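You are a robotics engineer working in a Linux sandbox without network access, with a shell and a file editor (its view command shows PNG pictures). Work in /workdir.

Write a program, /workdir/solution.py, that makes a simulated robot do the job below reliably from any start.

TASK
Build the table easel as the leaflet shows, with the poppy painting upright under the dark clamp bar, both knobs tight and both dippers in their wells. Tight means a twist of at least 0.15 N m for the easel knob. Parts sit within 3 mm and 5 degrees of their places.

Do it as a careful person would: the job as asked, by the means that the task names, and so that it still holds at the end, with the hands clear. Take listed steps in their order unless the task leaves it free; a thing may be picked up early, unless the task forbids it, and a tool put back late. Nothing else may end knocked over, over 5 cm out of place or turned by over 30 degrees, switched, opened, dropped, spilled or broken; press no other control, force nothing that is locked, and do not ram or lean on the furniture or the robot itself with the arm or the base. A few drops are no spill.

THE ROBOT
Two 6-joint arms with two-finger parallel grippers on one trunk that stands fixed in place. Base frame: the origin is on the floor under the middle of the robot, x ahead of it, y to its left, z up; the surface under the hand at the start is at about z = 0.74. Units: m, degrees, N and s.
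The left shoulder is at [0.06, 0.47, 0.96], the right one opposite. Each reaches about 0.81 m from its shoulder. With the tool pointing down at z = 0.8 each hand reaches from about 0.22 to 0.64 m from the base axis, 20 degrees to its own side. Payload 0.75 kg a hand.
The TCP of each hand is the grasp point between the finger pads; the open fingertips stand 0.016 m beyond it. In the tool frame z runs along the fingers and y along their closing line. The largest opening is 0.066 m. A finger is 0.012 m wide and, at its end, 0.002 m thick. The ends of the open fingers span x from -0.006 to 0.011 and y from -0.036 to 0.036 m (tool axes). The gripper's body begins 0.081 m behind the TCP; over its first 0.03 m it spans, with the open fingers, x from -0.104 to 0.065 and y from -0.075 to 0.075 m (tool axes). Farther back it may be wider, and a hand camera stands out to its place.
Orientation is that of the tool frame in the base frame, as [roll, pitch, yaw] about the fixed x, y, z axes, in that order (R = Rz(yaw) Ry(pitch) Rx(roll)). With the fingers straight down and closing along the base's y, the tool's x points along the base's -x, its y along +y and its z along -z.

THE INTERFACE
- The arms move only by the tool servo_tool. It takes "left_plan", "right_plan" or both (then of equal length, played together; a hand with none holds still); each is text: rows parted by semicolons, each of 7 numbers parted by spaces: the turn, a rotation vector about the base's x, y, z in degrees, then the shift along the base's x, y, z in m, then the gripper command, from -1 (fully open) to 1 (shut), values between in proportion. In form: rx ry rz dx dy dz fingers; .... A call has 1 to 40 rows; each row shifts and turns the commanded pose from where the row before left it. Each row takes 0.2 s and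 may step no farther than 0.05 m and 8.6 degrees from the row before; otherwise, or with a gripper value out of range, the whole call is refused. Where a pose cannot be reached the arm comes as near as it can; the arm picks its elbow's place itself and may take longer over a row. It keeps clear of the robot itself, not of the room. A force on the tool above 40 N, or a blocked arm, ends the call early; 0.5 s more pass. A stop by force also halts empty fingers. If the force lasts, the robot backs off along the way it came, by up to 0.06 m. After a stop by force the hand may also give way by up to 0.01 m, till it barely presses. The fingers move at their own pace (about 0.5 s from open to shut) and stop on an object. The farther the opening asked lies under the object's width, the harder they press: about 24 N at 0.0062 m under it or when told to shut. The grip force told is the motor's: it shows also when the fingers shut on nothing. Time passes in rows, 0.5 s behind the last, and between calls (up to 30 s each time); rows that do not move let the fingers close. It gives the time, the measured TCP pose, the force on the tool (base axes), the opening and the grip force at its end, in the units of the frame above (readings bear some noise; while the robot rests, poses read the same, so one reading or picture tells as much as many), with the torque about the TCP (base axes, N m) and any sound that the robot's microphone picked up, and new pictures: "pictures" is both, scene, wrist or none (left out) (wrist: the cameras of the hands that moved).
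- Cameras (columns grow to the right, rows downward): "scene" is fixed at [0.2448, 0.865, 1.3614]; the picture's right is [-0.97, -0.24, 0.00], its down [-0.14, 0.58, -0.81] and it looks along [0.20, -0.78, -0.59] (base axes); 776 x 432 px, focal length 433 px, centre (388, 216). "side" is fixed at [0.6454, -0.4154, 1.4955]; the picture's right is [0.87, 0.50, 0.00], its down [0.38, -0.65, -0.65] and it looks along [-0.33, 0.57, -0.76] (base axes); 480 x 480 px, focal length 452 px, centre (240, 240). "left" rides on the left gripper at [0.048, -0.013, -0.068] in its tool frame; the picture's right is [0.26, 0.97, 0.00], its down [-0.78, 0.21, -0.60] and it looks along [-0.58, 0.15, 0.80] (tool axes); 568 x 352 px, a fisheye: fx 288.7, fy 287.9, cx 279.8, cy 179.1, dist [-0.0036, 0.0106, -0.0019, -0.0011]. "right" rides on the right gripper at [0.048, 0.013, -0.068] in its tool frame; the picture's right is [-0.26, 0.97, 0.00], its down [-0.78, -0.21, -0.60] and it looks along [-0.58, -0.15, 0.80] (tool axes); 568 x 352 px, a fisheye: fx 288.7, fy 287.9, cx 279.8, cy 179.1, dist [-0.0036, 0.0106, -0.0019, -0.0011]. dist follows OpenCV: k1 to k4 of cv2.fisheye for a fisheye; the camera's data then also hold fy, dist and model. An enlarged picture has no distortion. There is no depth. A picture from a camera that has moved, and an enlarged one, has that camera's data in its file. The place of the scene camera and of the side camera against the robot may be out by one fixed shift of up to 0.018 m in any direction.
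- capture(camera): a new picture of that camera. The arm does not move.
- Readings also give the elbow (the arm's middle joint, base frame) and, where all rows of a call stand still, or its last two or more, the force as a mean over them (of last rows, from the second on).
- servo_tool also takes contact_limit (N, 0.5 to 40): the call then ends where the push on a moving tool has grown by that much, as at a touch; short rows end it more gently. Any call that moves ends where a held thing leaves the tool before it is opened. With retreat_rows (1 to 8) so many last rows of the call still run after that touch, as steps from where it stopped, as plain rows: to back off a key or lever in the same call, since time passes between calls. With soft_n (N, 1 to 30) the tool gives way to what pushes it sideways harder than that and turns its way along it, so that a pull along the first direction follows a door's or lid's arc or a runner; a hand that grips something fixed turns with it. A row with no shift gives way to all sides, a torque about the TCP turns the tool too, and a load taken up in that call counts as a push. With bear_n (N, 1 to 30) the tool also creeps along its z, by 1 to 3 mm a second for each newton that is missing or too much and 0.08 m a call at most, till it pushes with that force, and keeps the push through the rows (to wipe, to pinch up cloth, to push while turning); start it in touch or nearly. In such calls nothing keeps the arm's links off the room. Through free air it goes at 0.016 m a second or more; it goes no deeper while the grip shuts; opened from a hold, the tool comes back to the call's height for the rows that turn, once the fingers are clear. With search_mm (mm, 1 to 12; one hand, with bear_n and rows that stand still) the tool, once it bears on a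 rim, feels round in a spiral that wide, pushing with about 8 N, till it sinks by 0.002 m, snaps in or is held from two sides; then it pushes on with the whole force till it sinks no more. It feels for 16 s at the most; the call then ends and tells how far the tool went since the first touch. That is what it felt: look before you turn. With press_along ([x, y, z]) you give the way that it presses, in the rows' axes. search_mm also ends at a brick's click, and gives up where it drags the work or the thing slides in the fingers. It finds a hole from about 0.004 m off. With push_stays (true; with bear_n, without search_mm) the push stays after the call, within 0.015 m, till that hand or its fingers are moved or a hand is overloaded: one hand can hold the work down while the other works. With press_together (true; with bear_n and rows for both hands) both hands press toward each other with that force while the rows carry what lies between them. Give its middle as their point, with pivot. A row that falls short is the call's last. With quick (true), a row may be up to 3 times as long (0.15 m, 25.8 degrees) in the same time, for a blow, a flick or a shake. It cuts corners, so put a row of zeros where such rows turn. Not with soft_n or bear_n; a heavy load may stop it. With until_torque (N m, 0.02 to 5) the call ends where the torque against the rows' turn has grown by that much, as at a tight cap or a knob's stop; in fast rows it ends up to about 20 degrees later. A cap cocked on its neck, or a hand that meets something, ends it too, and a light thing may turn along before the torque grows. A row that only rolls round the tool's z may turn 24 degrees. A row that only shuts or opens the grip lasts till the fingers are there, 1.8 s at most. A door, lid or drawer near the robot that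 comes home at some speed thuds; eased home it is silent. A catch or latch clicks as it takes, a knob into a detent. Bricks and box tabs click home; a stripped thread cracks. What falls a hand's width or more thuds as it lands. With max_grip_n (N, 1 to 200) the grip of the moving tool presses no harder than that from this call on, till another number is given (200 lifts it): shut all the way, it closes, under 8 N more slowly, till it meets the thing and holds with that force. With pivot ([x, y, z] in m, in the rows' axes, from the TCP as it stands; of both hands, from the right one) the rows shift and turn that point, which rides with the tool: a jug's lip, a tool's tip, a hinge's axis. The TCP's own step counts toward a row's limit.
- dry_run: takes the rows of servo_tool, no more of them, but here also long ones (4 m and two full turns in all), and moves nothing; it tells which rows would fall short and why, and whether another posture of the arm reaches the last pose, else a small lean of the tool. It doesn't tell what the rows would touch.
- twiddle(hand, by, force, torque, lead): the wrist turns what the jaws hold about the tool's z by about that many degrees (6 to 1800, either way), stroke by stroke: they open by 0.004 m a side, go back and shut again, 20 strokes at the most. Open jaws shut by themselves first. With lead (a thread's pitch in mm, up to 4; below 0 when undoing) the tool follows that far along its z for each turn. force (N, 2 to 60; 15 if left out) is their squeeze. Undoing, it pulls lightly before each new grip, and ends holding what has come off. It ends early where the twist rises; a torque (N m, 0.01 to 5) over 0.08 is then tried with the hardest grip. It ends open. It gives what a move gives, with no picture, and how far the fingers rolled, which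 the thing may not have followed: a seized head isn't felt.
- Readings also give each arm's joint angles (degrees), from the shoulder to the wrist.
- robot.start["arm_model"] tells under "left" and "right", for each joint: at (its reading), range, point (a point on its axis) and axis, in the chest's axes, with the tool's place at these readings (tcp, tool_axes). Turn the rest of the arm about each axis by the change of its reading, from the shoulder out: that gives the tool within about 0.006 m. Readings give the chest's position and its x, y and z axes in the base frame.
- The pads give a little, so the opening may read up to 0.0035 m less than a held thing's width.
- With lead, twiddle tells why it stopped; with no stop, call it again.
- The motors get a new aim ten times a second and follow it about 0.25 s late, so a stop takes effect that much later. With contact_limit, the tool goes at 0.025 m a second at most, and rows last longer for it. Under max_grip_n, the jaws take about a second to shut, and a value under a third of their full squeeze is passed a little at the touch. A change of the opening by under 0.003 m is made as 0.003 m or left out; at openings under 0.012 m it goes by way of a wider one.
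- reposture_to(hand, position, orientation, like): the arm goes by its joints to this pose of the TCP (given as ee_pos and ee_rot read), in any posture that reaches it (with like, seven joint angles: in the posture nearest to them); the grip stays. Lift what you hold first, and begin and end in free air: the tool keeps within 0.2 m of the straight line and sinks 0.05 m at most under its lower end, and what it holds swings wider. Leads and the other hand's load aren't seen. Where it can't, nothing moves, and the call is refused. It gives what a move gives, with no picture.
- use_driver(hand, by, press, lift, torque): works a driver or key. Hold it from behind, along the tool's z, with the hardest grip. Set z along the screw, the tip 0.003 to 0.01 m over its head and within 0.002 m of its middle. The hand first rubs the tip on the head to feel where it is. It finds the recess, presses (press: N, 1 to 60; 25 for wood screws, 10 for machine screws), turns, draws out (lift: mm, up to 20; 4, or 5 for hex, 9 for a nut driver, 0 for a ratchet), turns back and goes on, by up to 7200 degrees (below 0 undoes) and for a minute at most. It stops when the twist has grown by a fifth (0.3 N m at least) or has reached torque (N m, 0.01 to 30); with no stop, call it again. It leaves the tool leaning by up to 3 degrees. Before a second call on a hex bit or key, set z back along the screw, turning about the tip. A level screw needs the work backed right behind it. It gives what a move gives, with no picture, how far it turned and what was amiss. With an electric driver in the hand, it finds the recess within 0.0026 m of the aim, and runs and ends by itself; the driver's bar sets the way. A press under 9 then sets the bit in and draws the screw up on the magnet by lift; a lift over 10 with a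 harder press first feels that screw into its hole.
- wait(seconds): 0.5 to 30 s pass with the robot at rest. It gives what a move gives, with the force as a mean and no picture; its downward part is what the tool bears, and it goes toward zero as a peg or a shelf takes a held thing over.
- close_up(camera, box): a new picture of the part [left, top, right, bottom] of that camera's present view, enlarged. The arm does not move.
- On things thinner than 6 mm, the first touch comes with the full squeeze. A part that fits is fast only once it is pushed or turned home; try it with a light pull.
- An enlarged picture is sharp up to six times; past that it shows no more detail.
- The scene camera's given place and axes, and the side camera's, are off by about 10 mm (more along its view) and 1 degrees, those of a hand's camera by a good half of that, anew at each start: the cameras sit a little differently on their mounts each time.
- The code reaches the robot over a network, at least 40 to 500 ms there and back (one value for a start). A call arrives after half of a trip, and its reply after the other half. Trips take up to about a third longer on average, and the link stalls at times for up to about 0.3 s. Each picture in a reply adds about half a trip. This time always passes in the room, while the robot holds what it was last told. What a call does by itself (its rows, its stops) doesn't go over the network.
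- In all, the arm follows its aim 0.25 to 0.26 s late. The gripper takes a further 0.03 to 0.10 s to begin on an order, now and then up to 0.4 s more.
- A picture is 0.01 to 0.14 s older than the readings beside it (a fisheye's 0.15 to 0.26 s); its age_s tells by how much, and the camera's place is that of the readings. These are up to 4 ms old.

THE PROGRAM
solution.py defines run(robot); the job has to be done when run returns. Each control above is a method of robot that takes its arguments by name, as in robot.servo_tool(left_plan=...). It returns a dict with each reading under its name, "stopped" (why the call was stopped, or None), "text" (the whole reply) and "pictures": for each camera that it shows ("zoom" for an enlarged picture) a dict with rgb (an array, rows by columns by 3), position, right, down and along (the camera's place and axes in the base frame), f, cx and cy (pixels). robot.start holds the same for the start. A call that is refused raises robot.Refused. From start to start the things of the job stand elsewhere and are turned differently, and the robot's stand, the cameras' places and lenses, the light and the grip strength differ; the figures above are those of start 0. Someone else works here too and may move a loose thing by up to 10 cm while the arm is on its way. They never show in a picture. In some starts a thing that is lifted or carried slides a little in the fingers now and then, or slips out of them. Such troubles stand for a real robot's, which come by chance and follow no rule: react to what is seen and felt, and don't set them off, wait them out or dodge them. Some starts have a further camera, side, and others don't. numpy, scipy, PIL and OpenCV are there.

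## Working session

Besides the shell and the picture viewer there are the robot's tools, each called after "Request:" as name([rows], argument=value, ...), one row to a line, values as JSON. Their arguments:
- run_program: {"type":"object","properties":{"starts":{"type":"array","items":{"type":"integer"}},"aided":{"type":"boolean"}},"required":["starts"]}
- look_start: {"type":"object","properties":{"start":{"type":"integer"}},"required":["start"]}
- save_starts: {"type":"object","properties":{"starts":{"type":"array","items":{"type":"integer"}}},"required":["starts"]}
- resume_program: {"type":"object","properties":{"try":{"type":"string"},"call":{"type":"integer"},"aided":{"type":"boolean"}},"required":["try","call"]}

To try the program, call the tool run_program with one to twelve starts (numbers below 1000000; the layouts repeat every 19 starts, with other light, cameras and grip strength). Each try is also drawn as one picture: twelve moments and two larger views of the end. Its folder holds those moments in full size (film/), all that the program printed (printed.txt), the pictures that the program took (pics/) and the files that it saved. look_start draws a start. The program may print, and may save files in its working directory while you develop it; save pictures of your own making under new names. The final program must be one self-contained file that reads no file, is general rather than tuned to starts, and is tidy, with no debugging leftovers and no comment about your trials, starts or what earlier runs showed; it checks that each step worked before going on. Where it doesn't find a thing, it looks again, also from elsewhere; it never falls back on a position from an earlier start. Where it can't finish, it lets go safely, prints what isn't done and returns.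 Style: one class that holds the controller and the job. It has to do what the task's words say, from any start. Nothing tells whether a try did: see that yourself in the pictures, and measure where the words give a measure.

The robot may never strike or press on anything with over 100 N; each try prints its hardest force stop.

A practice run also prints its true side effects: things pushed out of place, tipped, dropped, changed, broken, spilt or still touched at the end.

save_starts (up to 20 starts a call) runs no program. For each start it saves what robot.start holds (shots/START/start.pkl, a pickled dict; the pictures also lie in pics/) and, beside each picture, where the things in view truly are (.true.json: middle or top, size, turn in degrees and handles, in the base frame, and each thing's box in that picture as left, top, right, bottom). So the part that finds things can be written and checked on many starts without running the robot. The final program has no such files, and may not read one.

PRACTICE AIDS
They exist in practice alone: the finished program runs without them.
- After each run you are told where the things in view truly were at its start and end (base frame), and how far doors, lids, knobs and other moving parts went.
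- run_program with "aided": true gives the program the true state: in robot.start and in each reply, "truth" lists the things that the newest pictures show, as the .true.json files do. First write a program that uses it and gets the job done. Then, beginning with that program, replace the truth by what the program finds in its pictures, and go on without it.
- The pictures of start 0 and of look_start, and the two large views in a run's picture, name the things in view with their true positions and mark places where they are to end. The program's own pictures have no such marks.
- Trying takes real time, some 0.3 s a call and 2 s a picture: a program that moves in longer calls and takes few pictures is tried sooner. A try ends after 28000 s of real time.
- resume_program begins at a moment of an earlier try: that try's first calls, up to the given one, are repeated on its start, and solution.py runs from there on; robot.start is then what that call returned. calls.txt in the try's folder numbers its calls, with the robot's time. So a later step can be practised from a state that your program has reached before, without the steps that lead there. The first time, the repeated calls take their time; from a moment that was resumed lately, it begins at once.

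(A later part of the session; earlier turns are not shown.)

Request:
run_program(starts=[81,84])

```text
start 81: the program ran to its end; ended at 2135 s after 891 calls; force stops 0; side effects: none; picture: runs/050_start81/film.png
truly, at the start (base frame, m): easel base middle [0.57, 0.032, 0.773], turned -92.0 degrees; easel post middle [0.505, 0.395, 0.773], turned -90.0 degrees; water dipper middle [0.382, -0.166, 0.769], turned 64.0 degrees; easel post middle [0.505, 0.345, 0.773], turned -90.0 degrees; water dipper middle [0.396, -0.263, 0.769], turned -86.0 degrees; easel ledge middle [0.466, -0.213, 0.776], turned -86.0 degrees; poppy painting middle [0.643, -0.202, 0.824], turned -86.0 degrees; easel clamp bar middle [0.587, -0.195, 0.765], turned -98.0 degrees; easel head rail middle [0.505, 0.285, 0.772], turned 0.0 degrees; easel knob middle [0.387, 0.157, 0.749], turned -68.0 degrees; easel knob middle [0.615, 0.217, 0.758], turned -90.0 degrees; easel parts board middle [0.508, -0.211, 0.759], turned -86.0 degrees; easel parts board middle [0.505, 0.305, 0.752], turned -90.0 degrees
truly, at the end (base frame, m): easel base middle [0.452, 0.073, 0.773], turned 0.0 degrees; easel post middle [0.377, 0.103, 0.896], turned -180.0 degrees; water dipper middle [0.382, -0.166, 0.769], turned 64.0 degrees; easel post middle [0.528, 0.101, 0.896], turned -90.0 degrees; water dipper middle [0.396, -0.263, 0.769], turned -86.0 degrees; easel ledge middle [0.453, 0.081, 0.815], turned 0.0 degrees; poppy painting middle [0.477, 0.123, 0.857], turned -135.0 degrees; easel clamp bar middle [0.587, -0.195, 0.765], turned -98.0 degrees; easel head rail middle [0.505, 0.285, 0.772], turned 0.0 degrees; easel knob middle [0.373, 0.278, 0.758], turned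 113.0 degrees; easel knob middle [0.615, 0.217, 0.758], turned -90.0 degrees
Setback: the fingers missed the painting
Setback: the painting slipped out of the fingers
Setback: the painting was not found
Setback: the painting was not found
Setback: the painting was not found
Setback: the painting was not found
Setback: the painting was not found
Setback: the painting was not found
Not done: fitting the painting, and the steps after it.

start 84: the program ran to its end; ended at 1562 s after 839 calls; force stops 0; side effects: none; picture: runs/050_start84/film.png
truly, at the start (base frame, m): easel base middle [0.473, 0.043, 0.773], turned -89.0 degrees; easel post middle [0.415, 0.436, 0.773], turned -91.0 degrees; water dipper middle [0.291, -0.11, 0.769], turned 129.0 degrees; easel post middle [0.414, 0.386, 0.773], turned -91.0 degrees; water dipper middle [0.304, -0.203, 0.769], turned 99.0 degrees; easel ledge middle [0.369, -0.214, 0.776], turned -89.0 degrees; poppy painting middle [0.546, -0.212, 0.824], turned -89.0 degrees; easel clamp bar middle [0.447, -0.213, 0.771], turned -89.0 degrees; easel head rail middle [0.413, 0.326, 0.772], turned -1.0 degrees; easel knob middle [0.428, 0.174, 0.749], turned 68.0 degrees; easel knob middle [0.522, 0.256, 0.758], turned -91.0 degrees; easel parts board middle [0.411, -0.214, 0.759], turned -89.0 degrees; easel parts board middle [0.413, 0.346, 0.752], turned -91.0 degrees; easel leaflet middle [0.715, 0.002, 0.873], turned -96.0 degrees
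truly, at the end (base frame, m): easel base middle [0.374, 0.073, 0.773], turned 40.0 degrees; easel post middle [0.413, 0.144, 0.896], turned 130.0 degrees; water dipper middle [0.317, -0.128, 0.769], turned 127.0 degrees; easel post middle [0.297, 0.047, 0.896], turned 130.0 degrees; water dipper middle [0.326, -0.221, 0.769], turned 96.0 degrees; easel ledge middle [0.369, 0.079, 0.815], turned 40.0 degrees; poppy painting middle [0.364, 0.089, 0.893], turned 40.0 degrees; easel clamp bar middle [0.491, -0.24, 0.767], turned -56.0 degrees; easel head rail middle [0.413, 0.326, 0.772], turned -1.0 degrees; easel knob middle [0.289, 0.262, 0.758], turned -166.0 degrees; easel knob middle [0.522, 0.256, 0.758], turned -91.0 degrees
Setback: the clamp bar and its place could not be seen together
Setback: the clamp bar and its place could not be seen together
Setback: the clamp bar and its place could not be seen together
Setback: the clamp bar and its place could not be seen together
Setback: the clamp bar caught on its way down
Setback: the clamp bar and its place could not be seen together
Setback: the clamp bar and its place could not be seen together
Setback: the clamp bar and its place could not be seen together
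Setback: the clamp bar does not stand where it was put
Not done: fitting the clamp bar, and the steps after it.
```

```bash
cd /workdir; ls; wc -l src/*.py; cat runs/050_start81/printed.txt; echo ------; cat runs/050_start84/printed.txt
```

```text
dev
old
pics
runs
shots
solution.py
src
src_bak_041
start0
tools
view
   167 src/10_geometry.py
   178 src/20_shapes.py
   215 src/30_vision.py
    69 src/35_parts.py
    53 src/40_head.py
   181 src/50_belief.py
    62 src/55_looking.py
   138 src/57_finding.py
   186 src/60_motion.py
   228 src/65_planning.py
   123 src/67_survey.py
   177 src/70_handling.py
   232 src/80_fitting.py
   163 src/90_job.py
  2172 total
Setback: the fingers missed the painting
Setback: the painting slipped out of the fingers
Setback: the painting was not found
Setback: the painting was not found
Setback: the painting was not found
Setback: the painting was not found
Setback: the painting was not found
Setback: the painting was not found
Not done: fitting the painting, and the steps after it.
------
Setback: the clamp bar and its place could not be seen together
Setback: the clamp bar and its place could not be seen together
Setback: the clamp bar and its place could not be seen together
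Setback: the clamp bar and its place could not be seen together
Setback: the clamp bar caught on its way down
Setback: the clamp bar and its place could not be seen together
Setback: the clamp bar and its place could not be seen together
Setback: the clamp bar and its place could not be seen together
Setback: the clamp bar does not stand where it was put
Not done: fitting the clamp bar, and the steps after it.
```

```bash
cd /workdir; cat src/40_head.py src/50_belief.py src/55_looking.py src/57_finding.py
```

```text
# ---------------------------------------------------------------- the job

VIEW_NOISE = spread(.05, .1)
DRIFT = spread(.12, .4)
FITS = .6
MAST_PLAY = spread([.6, .4, .4], .2, MAST[:3, 3])
GRIP_POINT = (3, 0, 8)
SLIDE = spread([.7, 4, .7], [4, .2, 4], GRIP_POINT)
NUDGED, SHOVED = spread([0, 0, .8], [2, 2, 0]), spread([0, 0, 4], [10, 10, 0])
BACK_OFF, LIFT, HOVER, GAP = 50., 45., 18., 10.
TOLERANCE = np.array([5, 5, 5, 3, 3, 3])
HANDOVER_COST, RELAY_COST = 1.3, 2.5
THREAD_RISE, THREAD_TURN, FIRST_STROKE, TIGHT = 6., 2160., 60., .2
THREAD_START = shift(z=THREAD_RISE - 2)
FURNITURE = np.concatenate([bulk(-300, 172, -900, 900, 0, 858).solids, bulk(170, 1100, -1200, 900, 0, TABLE_HEIGHT).solids])
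FLOOR = np.array(bulk(-400, 400, -400, 400, -20, 0).solids)
LOW_AIR = np.array(bulk(170, 1100, -900, 900, 0, TABLE_HEIGHT + 180).solids)
SOUGHT = (*BOARDS, 'painting', 'ledge', 'clamp bar', 'post 1', 'post 2', 'head rail', 'dipper 1', 'dipper 2', 'knob 1', 'knob 2')


def require(condition, complaint):
    if not condition:
        raise RuntimeError(complaint)


class EaselBuilder:
    """Holds what is believed about the scene, the control of the arms and the steps of the job."""

    def __init__(self, robot):
        self.robot = robot
        self.random = np.random.default_rng(0)
        self.frames, self.covariance = {}, np.zeros((0, 0))
        self.lost, self.turned, self.tried = set(), {}, defaultdict(list)
        self.arms, self.lenses, self.tints = {}, dict(robot.start['pictures']), {}
        self.keep_out, self.areas, self.site, self.stop = FURNITURE, None, None, None
        self.add('table', None, shift(z=TABLE_HEIGHT), spread([.1, .1, 0], [0, 0, 2]))
        for hand in HANDS:
            start = read_pose(robot.start, hand)
            read = read_joints(robot.start, hand)
            self.arms[hand] = Record(offsets=np.zeros(6), read=read, aim=read + dead_band(hand, read)[0], load=None,
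                                     made_good=np.zeros(6), marks=None, skewed=None, width=0., opening=FULL_OPENING, asked=FULL_OPENING)
            self.add(hand + ' shoulder', None, SHOULDER[hand], spread(.4, 5))
            self.add(hand + ' flange', hand + ' shoulder', np.eye(4), spread(1.2, 2.5))
            self.add(hand + ' drift', hand + ' flange', np.eye(4), DRIFT)
            self.add(hand, hand + ' drift', np.eye(4), spread(.3, 1), hand + ' palm')
            self.add(hand + ' camera', hand, inverse(start) @ camera_pose(self.lenses[hand]), spread(.5, 4))
            for finger_name in ('finger+', 'finger-'):
                self.add(f'{hand} {finger_name}', hand, np.eye(4), spread(0, [0, .2, 0]), finger_name)
        self.fixed_cameras = [name for name in self.lenses if name not in HANDS]
        for name in self.fixed_cameras:
            self.add(name + ' camera', None, camera_pose(self.lenses[name]), spread(.8, [12, 12, 18]))
        self.note(robot.start)

    # ------------------------------------------------------------ belief

    def add(self, name, parent, T, doubt, kind=None):
        """Enters a frame, or enters it anew, with an error that is independent of all others."""
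        if name in self.frames:
            slot, kind = self.frames[name].slot, kind or self.frames[name].kind
        else:
            slot = slice(len(self.covariance), len(self.covariance) + 6)
            self.covariance = np.pad(self.covariance, (0, 6))
        self.frames[name] = Record(parent=parent, T=T, slot=slot, kind=kind)
        self.covariance[slot] = self.covariance[:, slot] = 0
        self.covariance[slot, slot] = doubt

    def lineage(self, name):
        return [name] + self.lineage(self.frames[name].parent) if name else []

    def place(self, name):
        frame = self.frames[name]
        return self.place(frame.parent) @ frame.T if frame.parent else frame.T

    def relative(self, name, origin):
        return inverse(self.place(origin)) @ self.place(name)

    def joints(self, hand):
        return self.arms[hand].read + self.arms[hand].offsets

    def sensitivity(self, name, origin):
        """How the errors of all frames move one frame, in its own axes, against another."""
        J = np.zeros((6, len(self.covariance)))
        ours, theirs = set(self.lineage(name)), set(self.lineage(origin))
        for link in ours ^ theirs:
            frame = self.frames[link]
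            if link.endswith('flange'):
                hand = link.split()[0]
                moves = adjoint(self.place(frame.parent)) @ joint_twists(hand, self.joints(hand))
            else:
                moves = adjoint(self.place(link))
            J[:, frame.slot] = moves if link in ours else -moves
        return adjoint(inverse(self.place(name))) @ J

    def doubt(self, name, origin):
        J = self.sensitivity(name, origin)
        return J @ self.covariance @ J.T

    def blur(self, name, origin):
        """How far (one standard deviation) a corner of the thing may be from where it is believed to be."""
        corners = MODELS[self.frames[name].kind].solids.reshape(-1, 1, 3)
        J = np.concatenate([np.cross(np.eye(3), corners) * DEG, np.eye(3) + 0 * corners], 1)
        return np.sqrt(np.einsum('nik,ij,njk->n', J, self.doubt(name, origin), J).max())

    def loosen(self, name, doubt):
        slot = self.frames[name].slot
        self.covariance[slot, slot] += doubt

    def attach(self, name, parent, doubt):
        """From now on the frame moves with another parent."""
        frame, J = self.frames[name], self.sensitivity(name, parent)
        frame.T, frame.parent = self.relative(name, parent), parent
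        self.covariance[frame.slot] = J @ self.covariance
        self.covariance[:, frame.slot] = self.covariance @ J.T
        self.loosen(name, doubt)

    def relabel(self, name, twin):
        """Turns the frame of a thing into that of one of its twins."""
        frame, A = self.frames[name], adjoint(inverse(twin))
        frame.T = frame.T @ twin
        self.covariance[frame.slot] = A @ self.covariance[frame.slot]
        self.covariance[:, frame.slot] = self.covariance[:, frame.slot] @ A.T

    def remember(self):
        return (self.covariance.copy(), {name: frame.T for name, frame in self.frames.items()},
                {hand: arm.offsets for hand, arm in self.arms.items()})

    def restore(self, memory, correction=None):
        """Goes back to a remembered belief, with or without a correction of its errors."""
        self.covariance, poses, offsets = memory[0].copy(), *memory[1:]
        correction = np.zeros(len(self.covariance)) if correction is None else correction
        for name, frame in self.frames.items():
            frame.T = poses[name] @ twist(correction[frame.slot])
        for hand, arm in self.arms.items():
            flange = self.frames[hand + ' flange']
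            arm.offsets = offsets[hand] + correction[flange.slot]
            flange.T = links(hand, self.joints(hand))[3]

    def measure(self, name, origin, error, noise):
        """Takes in that a frame, seen from another, is off by this twist, give or take the noise."""
        J = self.sensitivity(name, origin)
        gain = self.covariance @ J.T @ np.linalg.inv(J @ self.covariance @ J.T + noise)
        self.restore(self.remember(), gain @ error)
        self.covariance -= gain @ J @ self.covariance

    def note(self, reply):
        """Takes over the readings of a reply. What was known of a hand's drift fades as it moves."""
        self.reply = reply
        for hand, arm in self.arms.items():
            before, arm.read = arm.read, read_joints(reply, hand)
            arm.opening = reply[hand + '_gripper_width'] * 1000
            self.frames[hand + ' flange'].T = links(hand, self.joints(hand))[3]
            self.frames[hand + ' finger+'].T = shift(y=arm.opening / 2)
            self.frames[hand + ' finger-'].T = shift(y=-arm.opening / 2)
            drift, kept = self.frames[hand + ' drift'], np.exp(-np.abs(arm.read - before).max() / 40)
            drift.T = twist(untwist(drift.T) * kept)
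            self.covariance[drift.slot] *= kept
            self.covariance[:, drift.slot] *= kept
            self.loosen(hand + ' drift', DRIFT * (1 - kept ** 2))
        return reply

    def things(self, on='table'):
        """The things at known places that stand on the table, or those of the easel."""
        return [name for name, frame in self.frames.items() if frame.kind and on in self.lineage(name) and name not in self.lost]

    def named(self, kind, parents):
        return [name for name, frame in self.frames.items() if frame.kind == kind and frame.parent in parents and name not in self.lost]

    def solids(self, name):
        return carried(self.place(name), MODELS[self.frames[name].kind].solids)

    def arm_solids(self, hand, q):
        upper, fore = (self.place(hand + ' shoulder') @ T for T in links(hand, q)[:2])
        return np.concatenate([carried(upper, MODELS['upper arm'].solids), carried(fore, MODELS['forearm'].solids)], -3)

    def all_solids(self, but=()):
        things = [self.solids(name) for name, frame in self.frames.items() if frame.kind and name not in but]
        return np.concatenate(things + [self.arm_solids(hand, self.joints(hand)) for hand in HANDS if hand not in but])

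    # ------------------------------------------------------------ seeing

    def view(self, camera, picture):
        if camera not in self.tints:
            self.tints[camera] = table_tint(self.lenses[camera])
        return Record(camera=camera, frame=camera + ' camera', picture=picture, tones=colours(picture) - self.tints[camera])

    def outline_in(self, view, name, nudge=np.zeros(6)):
        body, back = MODELS[self.frames[name].kind], inverse(self.place(name) @ twist(nudge))
        blockers = np.concatenate([body.solids, carried(back, self.all_solids(but=[name]))])
        return outline(body, view.picture, back @ self.place(view.frame), blockers)

    def align(self, view, name, need=FITS):
        """Corrects the belief so that the thing's edges lie on those of the view, if enough of them can.
        Gives the share of its edge points that fit, or None if too few are in view."""
        memory, J = self.remember(), self.sensitivity(name, view.frame)
        root = np.linalg.cholesky(J @ self.covariance @ J.T + VIEW_NOISE)
        whiten = np.linalg.inv(root).T
        gain, guess, reach, share = self.covariance @ J.T @ whiten, np.zeros(6), None, None
        for stage in range(5):
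            line = self.outline_in(view, name, VIEW_NOISE @ whiten @ guess)
            if len(line.uv) < 12:
                share = share and 0.
                break
            slopes, tries = line.slopes @ root, guess[None]
            if reach is None:
                reach = max(2.5 * np.percentile(np.linalg.norm(slopes, axis=1) / line.scale, 80), 2.5)
                tries = np.r_[tries, self.random.normal(size=(int(min(4 * reach, 60)), 6))]
                need += .15 * ramp(reach, 6, 20)
            found = edges_across(view.tones, line, int(np.clip(reach * np.median(line.scale), 4, 120)))
            widths = np.geomspace(reach / (3 if stage else 5), max(reach / 10, .25), 9)
            guess, rest, fits = pull_onto_edges(slopes, line.scale, *found, guess, tries, widths)
            self.restore(memory, gain @ guess)
            share = fits.mean()
            if reach < 2:
                break
            reach = np.clip(reach / 3.5, 1.2, 25 / 2 ** stage)
        if share and share >= need and guess @ guess < 36:
            self.covariance -= gain @ (np.eye(6) - rest) @ gain.T
            return share
        self.restore(memory)
        return share and min(share, need - .01)


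    def follow_up(self, view, name, doubt, carrier=None):
        """Aligns a thing. Unless it fits well, it is also sought as if it, or its carrier, had moved by about the doubt."""
        before = self.remember()
        near, after = self.align(view, name) or 0, self.remember()
        if near < .85:
            self.restore(before)
            self.loosen(carrier or name, doubt)
            if (self.align(view, name) or 0) >= max(near + .1, .7):
                return True
            self.restore(after)
        return near >= FITS

    def edge_points(self, name, near=None, radius=np.inf):
        """Points just off the thing's edges, in the world."""
        samples = MODELS[self.frames[name].kind].samples
        points = apply(self.place(name), samples[:, :3] + .5 * (samples[:, 6:9] + samples[:, 9:12]))
        return points if near is None else points[np.linalg.norm(points - near, axis=1) < radius]

    def shown(self, camera, points, eye=None, solids=None):
        eye = self.place(camera + ' camera') if eye is None else eye
        solids = self.all_solids() if solids is None else solids
        return in_frame(self.lenses[camera], apply(inverse(eye), points)) & ~hidden(points, eye[:3, 3], solids)

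    def snap(self, camera, points=None, border=15):
        """A picture, enlarged round the points if they fill only a part of it. None if they are not in view."""
        lens, box = self.lenses[camera], None
        if points is not None:
            seen = apply(inverse(self.place(camera + ' camera')), points[self.shown(camera, points)])
            if len(seen) < 8:
                return None
            uv, size = pixels(lens, seen), np.array(lens['rgb'].shape[1::-1])
            half = np.maximum(np.ptp(uv, axis=0) / 2 + border * lens['f'] / np.linalg.norm(seen, axis=1).mean(), 30)
            middle = (uv.min(0) + uv.max(0)) / 2
            if (half / size).max() < .3:
                box = [int(side) for side in (*np.maximum(middle - half, 0), *np.minimum(middle + half, size))]
        self.note(self.robot.wait(seconds=.5))
        for hand in HANDS:
            self.check_hold(hand)
        reply = self.robot.close_up(camera=camera, box=box) if box else self.robot.capture(camera=camera)
        return self.view(camera, reply['pictures']['zoom' if box else camera])

    def sight(self, hand, name, doubt, carrier=None, view=None):
        """Follows a thing up in a hand's view and, if that leaves it in doubt, with the fixed cameras.
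        The hand that holds the painting sees it edge on, which is too little to seek it by."""
        edge_on = self.arms[hand].load == name == 'painting'
        seen = self.follow_up(view or self.snap(hand), name, doubt * (not edge_on), carrier)
        for camera in self.fixed_cameras:
            if edge_on or not seen or self.blur(name, hand) > 8:
                view = self.snap(camera, self.edge_points(name), 40)
                seen |= bool(view) and self.follow_up(view, name, doubt, carrier)
        return seen

    def find_lookout(self, hand, groups, across=None, avoid=None, distance=(200, 330), pitch=(100, 175), eagerness=1.):
        """A posture from which the hand's camera sees each group of points, at right angles to across if given."""
        points, count = np.concatenate(groups), 3000
        aims = turn(Z, self.random.uniform(0, 360, count)) @ turn(Y, self.random.uniform(*pitch, count))
        eyes = (shift(*(points.min(0) + points.max(0)) / 2) @ aims @ shift(z=-self.random.uniform(*distance, count))
                @ turn(Z, self.random.uniform(0, 360, count)) @ turn(X, self.random.uniform(-18, 5, count)))
        q, margin = self.postures(hand, eyes @ self.relative(hand, hand + ' camera'))
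        cost = eagerness * np.abs(q - self.joints(hand)) @ [2, 2, 2, 1, 1, .5] / 600 + self.random.uniform(0, .1, count)
        if across is not None:
            cost += (eyes[:, :3, 2] @ across) ** 2
        best = [i for i in np.argsort(cost) if margin[i] > 10][:120]
        best = np.array(best, int)[self.room(hand, q[best], avoid=avoid) > 22][:40]
        others, own = self.all_solids(but=self.own_frames(hand)), self.hand_solids(hand)
        for i in best:
            solids = np.concatenate([others, carried(eyes[i] @ self.relative(hand, hand + ' camera'), own)])
            cost[i] -= sum(np.sqrt(self.shown(hand, group[::1 + len(group) // 40], eyes[i], solids).mean())
                           for group in groups) * 3 / len(groups)
        return q[best[np.argsort(cost[best])]]

    def go_look(self, hand, groups, **wishes):
        return any(self.travel(hand, q) for q in self.find_lookout(hand, groups, **wishes)[:3])

    # ------------------------------------------------------------ finding

    def retain(self, view, views):
        """Adds a view to those that are searched. A hand's view gets a frame that stays when the arm moves on."""
        if view.camera in HANDS:
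            view.frame = f'view {len(views)}'
            self.add(view.frame, view.camera + ' camera', np.eye(4), np.zeros((6, 6)))
            self.attach(view.frame, 'table', np.zeros((6, 6)))
        view.distances, view.level = edge_distances(view.tones), np.percentile(view.tones[::3, ::3, 0], 90)
        view.arms = covered(view.picture, self.place(view.frame), self.all_solids(but=[*self.things(), *self.lost]))
        views.append(view)

    def set_aside(self, views, name):
        """Marks in the views what the arms and the other things account for."""
        others = [self.solids(other)[other in BOARDS:] for other in self.things() if name not in self.lineage(other)]
        for view in views:
            view.eye = self.place(view.frame)
            view.taken = view.arms | covered(view.picture, view.eye, [solid for solids in others for solid in solids])

    @staticmethod
    def score(views, kind, poses, tolerance=1.2, count=150):
        """How well the thing, at each of these poses, explains the views."""
        sums, middles = np.zeros((6 if tolerance else 2, len(poses))), apply(poses, MODELS[kind].middle[None])[:, 0]
        for view in views:
            chosen = np.flatnonzero(in_frame(view.picture, apply(inverse(view.eye), middles), -30))
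            if len(chosen):
                sums[:, chosen] += agreement(view, kind, poses[chosen], tolerance, count)
        return merged(sums)

    def dropper(self, kind):
        """A function that lowers or raises poses of a thing till it lies on the table, a board or a rack."""
        heights = np.full((FIELD[1] - FIELD[0]) // CELL, self.place('table')[2, 3] + 2 * (kind not in SEATS), np.float32)
        for board in BOARDS if kind in SEATS else ():
            for solid in self.solids(board)[:1 if kind == 'painting' else None] if board in self.frames else ():
                cv2.fillConvexPoly(heights, np.int32((solid[4:, 1::-1] - FIELD[0, ::-1]) / CELL), solid[4:, 2].mean())
        feet = MODELS[kind].samples[:, :3]
        feet = feet[np.any([rest[2, :3] @ feet.T < (rest[2, :3] @ feet.T).min() + 8 for rest in LOOKS[kind].rests], 0)]

        def drop(poses):
            points = apply(np.float32(poses), np.float32(feet))
            cells = np.clip((points[..., :2] - FIELD[0]) / CELL, 0, np.subtract(heights.shape, 1)).astype(int)
            return shift(z=(heights[cells[..., 0], cells[..., 1]] - points[..., 2]).max(1) + 1.7 * (kind == 'knob') * poses[:, 2, 2]) @ poses
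        return drop

    def climb(self, views, kind, poses, stages, drop=None):
        """Improves the poses by random steps, keeping fewer at each stage. With drop they stay as they rest."""
        body = MODELS[kind]
        for keep, step in stages:
            brood = 1000 // keep
            tries = np.repeat(poses[:keep], brood, 0)
            change = self.random.normal(size=(len(tries), 6)) * self.random.uniform(0, 1.6 * step, (len(tries), 1))
            change[:, :3] *= 50 / np.maximum(np.abs(tries[:, :3, :3]) @ body.radii, 25)
            change *= [0, 0, 1, 1, 1, 0] if drop else [1, 1, 1, 1, 1, .6]
            change[::brood] = 0
            middles = apply(tries, body.middle[None])[:, 0]
            tries = shift(*(middles + change[:, 3:]).T) @ turned(change[:, :3]) @ shift(*-middles.T) @ tries
            tries = drop(tries) if drop else tries
            scores = self.score(views, kind, tries, max(.7 * step, 1.2), 40 if step > 3 else 90).reshape(-1, brood)
            poses = tries.reshape(-1, brood, 4, 4)[np.arange(len(scores)), scores.argmax(1)][np.argsort(-scores.max(1))]
        return poses

    def guesses(self, kind, count=40000):
        """Random poses in which a thing may stand; the painting stands only in its holder."""
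        rests = LOOKS[kind].rests[self.random.integers(len(LOOKS[kind].rests), size=count)] @ shift(*-MODELS[kind].middle)
        x, y, yaw = self.random.uniform([*FIELD[0], 0], [*FIELD[1], 360], (count, 3)).T
        if kind == 'painting':
            return (self.place('right board') @ shift(y / 10, HOLDER_Y) @ turn(Z, yaw // 180 * 180) @ rests)[:600]
        if kind in BOARDS:
            y, yaw = np.abs(y) * BOARDS[kind], yaw / 6 - 120
        return shift(x, y) @ turn(Z, yaw) @ rests

    def seek(self, views, name, kind):
        """The pose of a thing that explains the views best, its score and whether it lies askew."""
        self.set_aside(views, name)
        drop, middle = self.dropper(kind), MODELS[kind].middle
        poses = drop(self.guesses(kind))
        for keep, tolerance, count in ((3000, 0, 12), (100, 8, 40)):
            poses = poses[np.argsort(-self.score(views, kind, poses, tolerance, count))[:keep]]
        poses = self.climb(views, kind, poses, [(100, 9), (40, 5), (16, 3)], drop)[:6]
        if kind not in BOARDS:
            middles = apply(poses, middle[None])[:, 0].T
            poses = np.r_[poses, shift(*middles) @ turn(Z, 180) @ shift(*-middles) @ poses]
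        poses = self.climb(views, kind, poses, [(12, 2.5), (12, 1.5), (4, 1)], drop)
        askew = self.climb(views, kind, poses, [(4, 4), (4, 3), (4, 2), (2, 1)])[0] if kind in SEATS else poses[0]
        resting, free = self.score(views, kind, np.array([poses[0], askew]))
        tilt, rise = np.linalg.norm(askew[2, :3] - poses[0, 2, :3]) / DEG, (apply(askew, middle) - apply(poses[0], middle))[2]
        if free > resting + .05 and (tilt > 6 * 25 / MODELS[kind].radii[:2].clip(25, 60).max() or abs(rise) > 4):
            return Record(T=askew, score=free, askew=True)
        return Record(T=poses[0], score=resting, askew=False)

    def enter(self, name, kind, found):
        """Takes a thing that was found into the belief. It shares the error of the things that were seen with it."""
        A = adjoint(pose(found.T[:3, :3].T, MODELS[kind].middle))
        doubt = spread([3, 3, 2], [3, 3, 2.5]) if found.askew else spread([.3, .3, 2], [3, 3, .4])
        anchor = next((other for other in ('base', *BOARDS) if other != name and other in self.things()), 'table')
        self.add(name, anchor, inverse(self.place(anchor)) @ found.T, A @ doubt @ A.T, kind)
        self.attach(name, 'table', spread([0, 0, 2], [30, 30, 0]) * (anchor == 'table'))
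        self.lost.discard(name)

    def relocate(self, views, name):
        """Seeks a thing afresh and takes over what is found, unless its old place does as well. Tells whether it moved."""
        kind = name.rstrip(' 12')
        found = self.seek(views, name, kind)
        if name in self.things():
            kept = self.climb(views, kind, self.place(name)[None], [(1, 1.2)])
            if found.score < max(self.score(views, kind, kept)[0] + .03, .35):
                return False
        self.enter(name, kind, found)
        if max([0] + [self.align(view, name) or 0 for view in views]) < FITS and found.score < .45 and name in SOUGHT[2:]:
            self.lost.add(name)
        return True

    def register(self, view, names):
        """Finds out how the camera stands to the things as a whole, then aligns each. Gives those that fit."""
        frame, before = view.frame, self.remember()
        view.eye, view.taken = self.place(frame), view.arms
        counts = {name: len(self.outline_in(view, name).uv) for name in names}
        names = sorted((name for name in names if counts[name] > 11), key=lambda name: -counts[name])
        if not names:
            return []
        anchor, root = self.place(names[0]), np.linalg.cholesky(self.doubt(names[0], frame) + VIEW_NOISE)
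        size, tries = np.linalg.norm(root[3:]), np.zeros((1, 6))
        if size > 5:
            for share in np.geomspace(1.2, .1, 6):
                tries = np.repeat(tries, 600 // len(tries), 0)
                tries += share * self.random.normal(size=tries.shape) * self.random.random((len(tries), 1)) ** .5
                errors = tries @ root.T
                moves = anchor @ shift(*errors[:, 3:].T) @ turned(errors[:, :3]) @ inverse(anchor)
                sums = sum(agreement(view, self.frames[name].kind, moves @ self.place(name), max(share * size / 3, 1.5), 40)
                           for name in names[:7])
                tries = tries[np.argsort(-merged(sums) * (1 - (tries ** 2).sum(1) / 300))[:20]]
            self.measure(names[0], frame, root @ tries[0], spread(.7, 2.5))
        fitting = [name for name in names if (self.align(view, name) or 0) >= FITS]
        if 2 * sum(counts[name] for name in fitting) < sum(counts[name] for name in names):
            self.restore(before)
            return []
        return fitting
```

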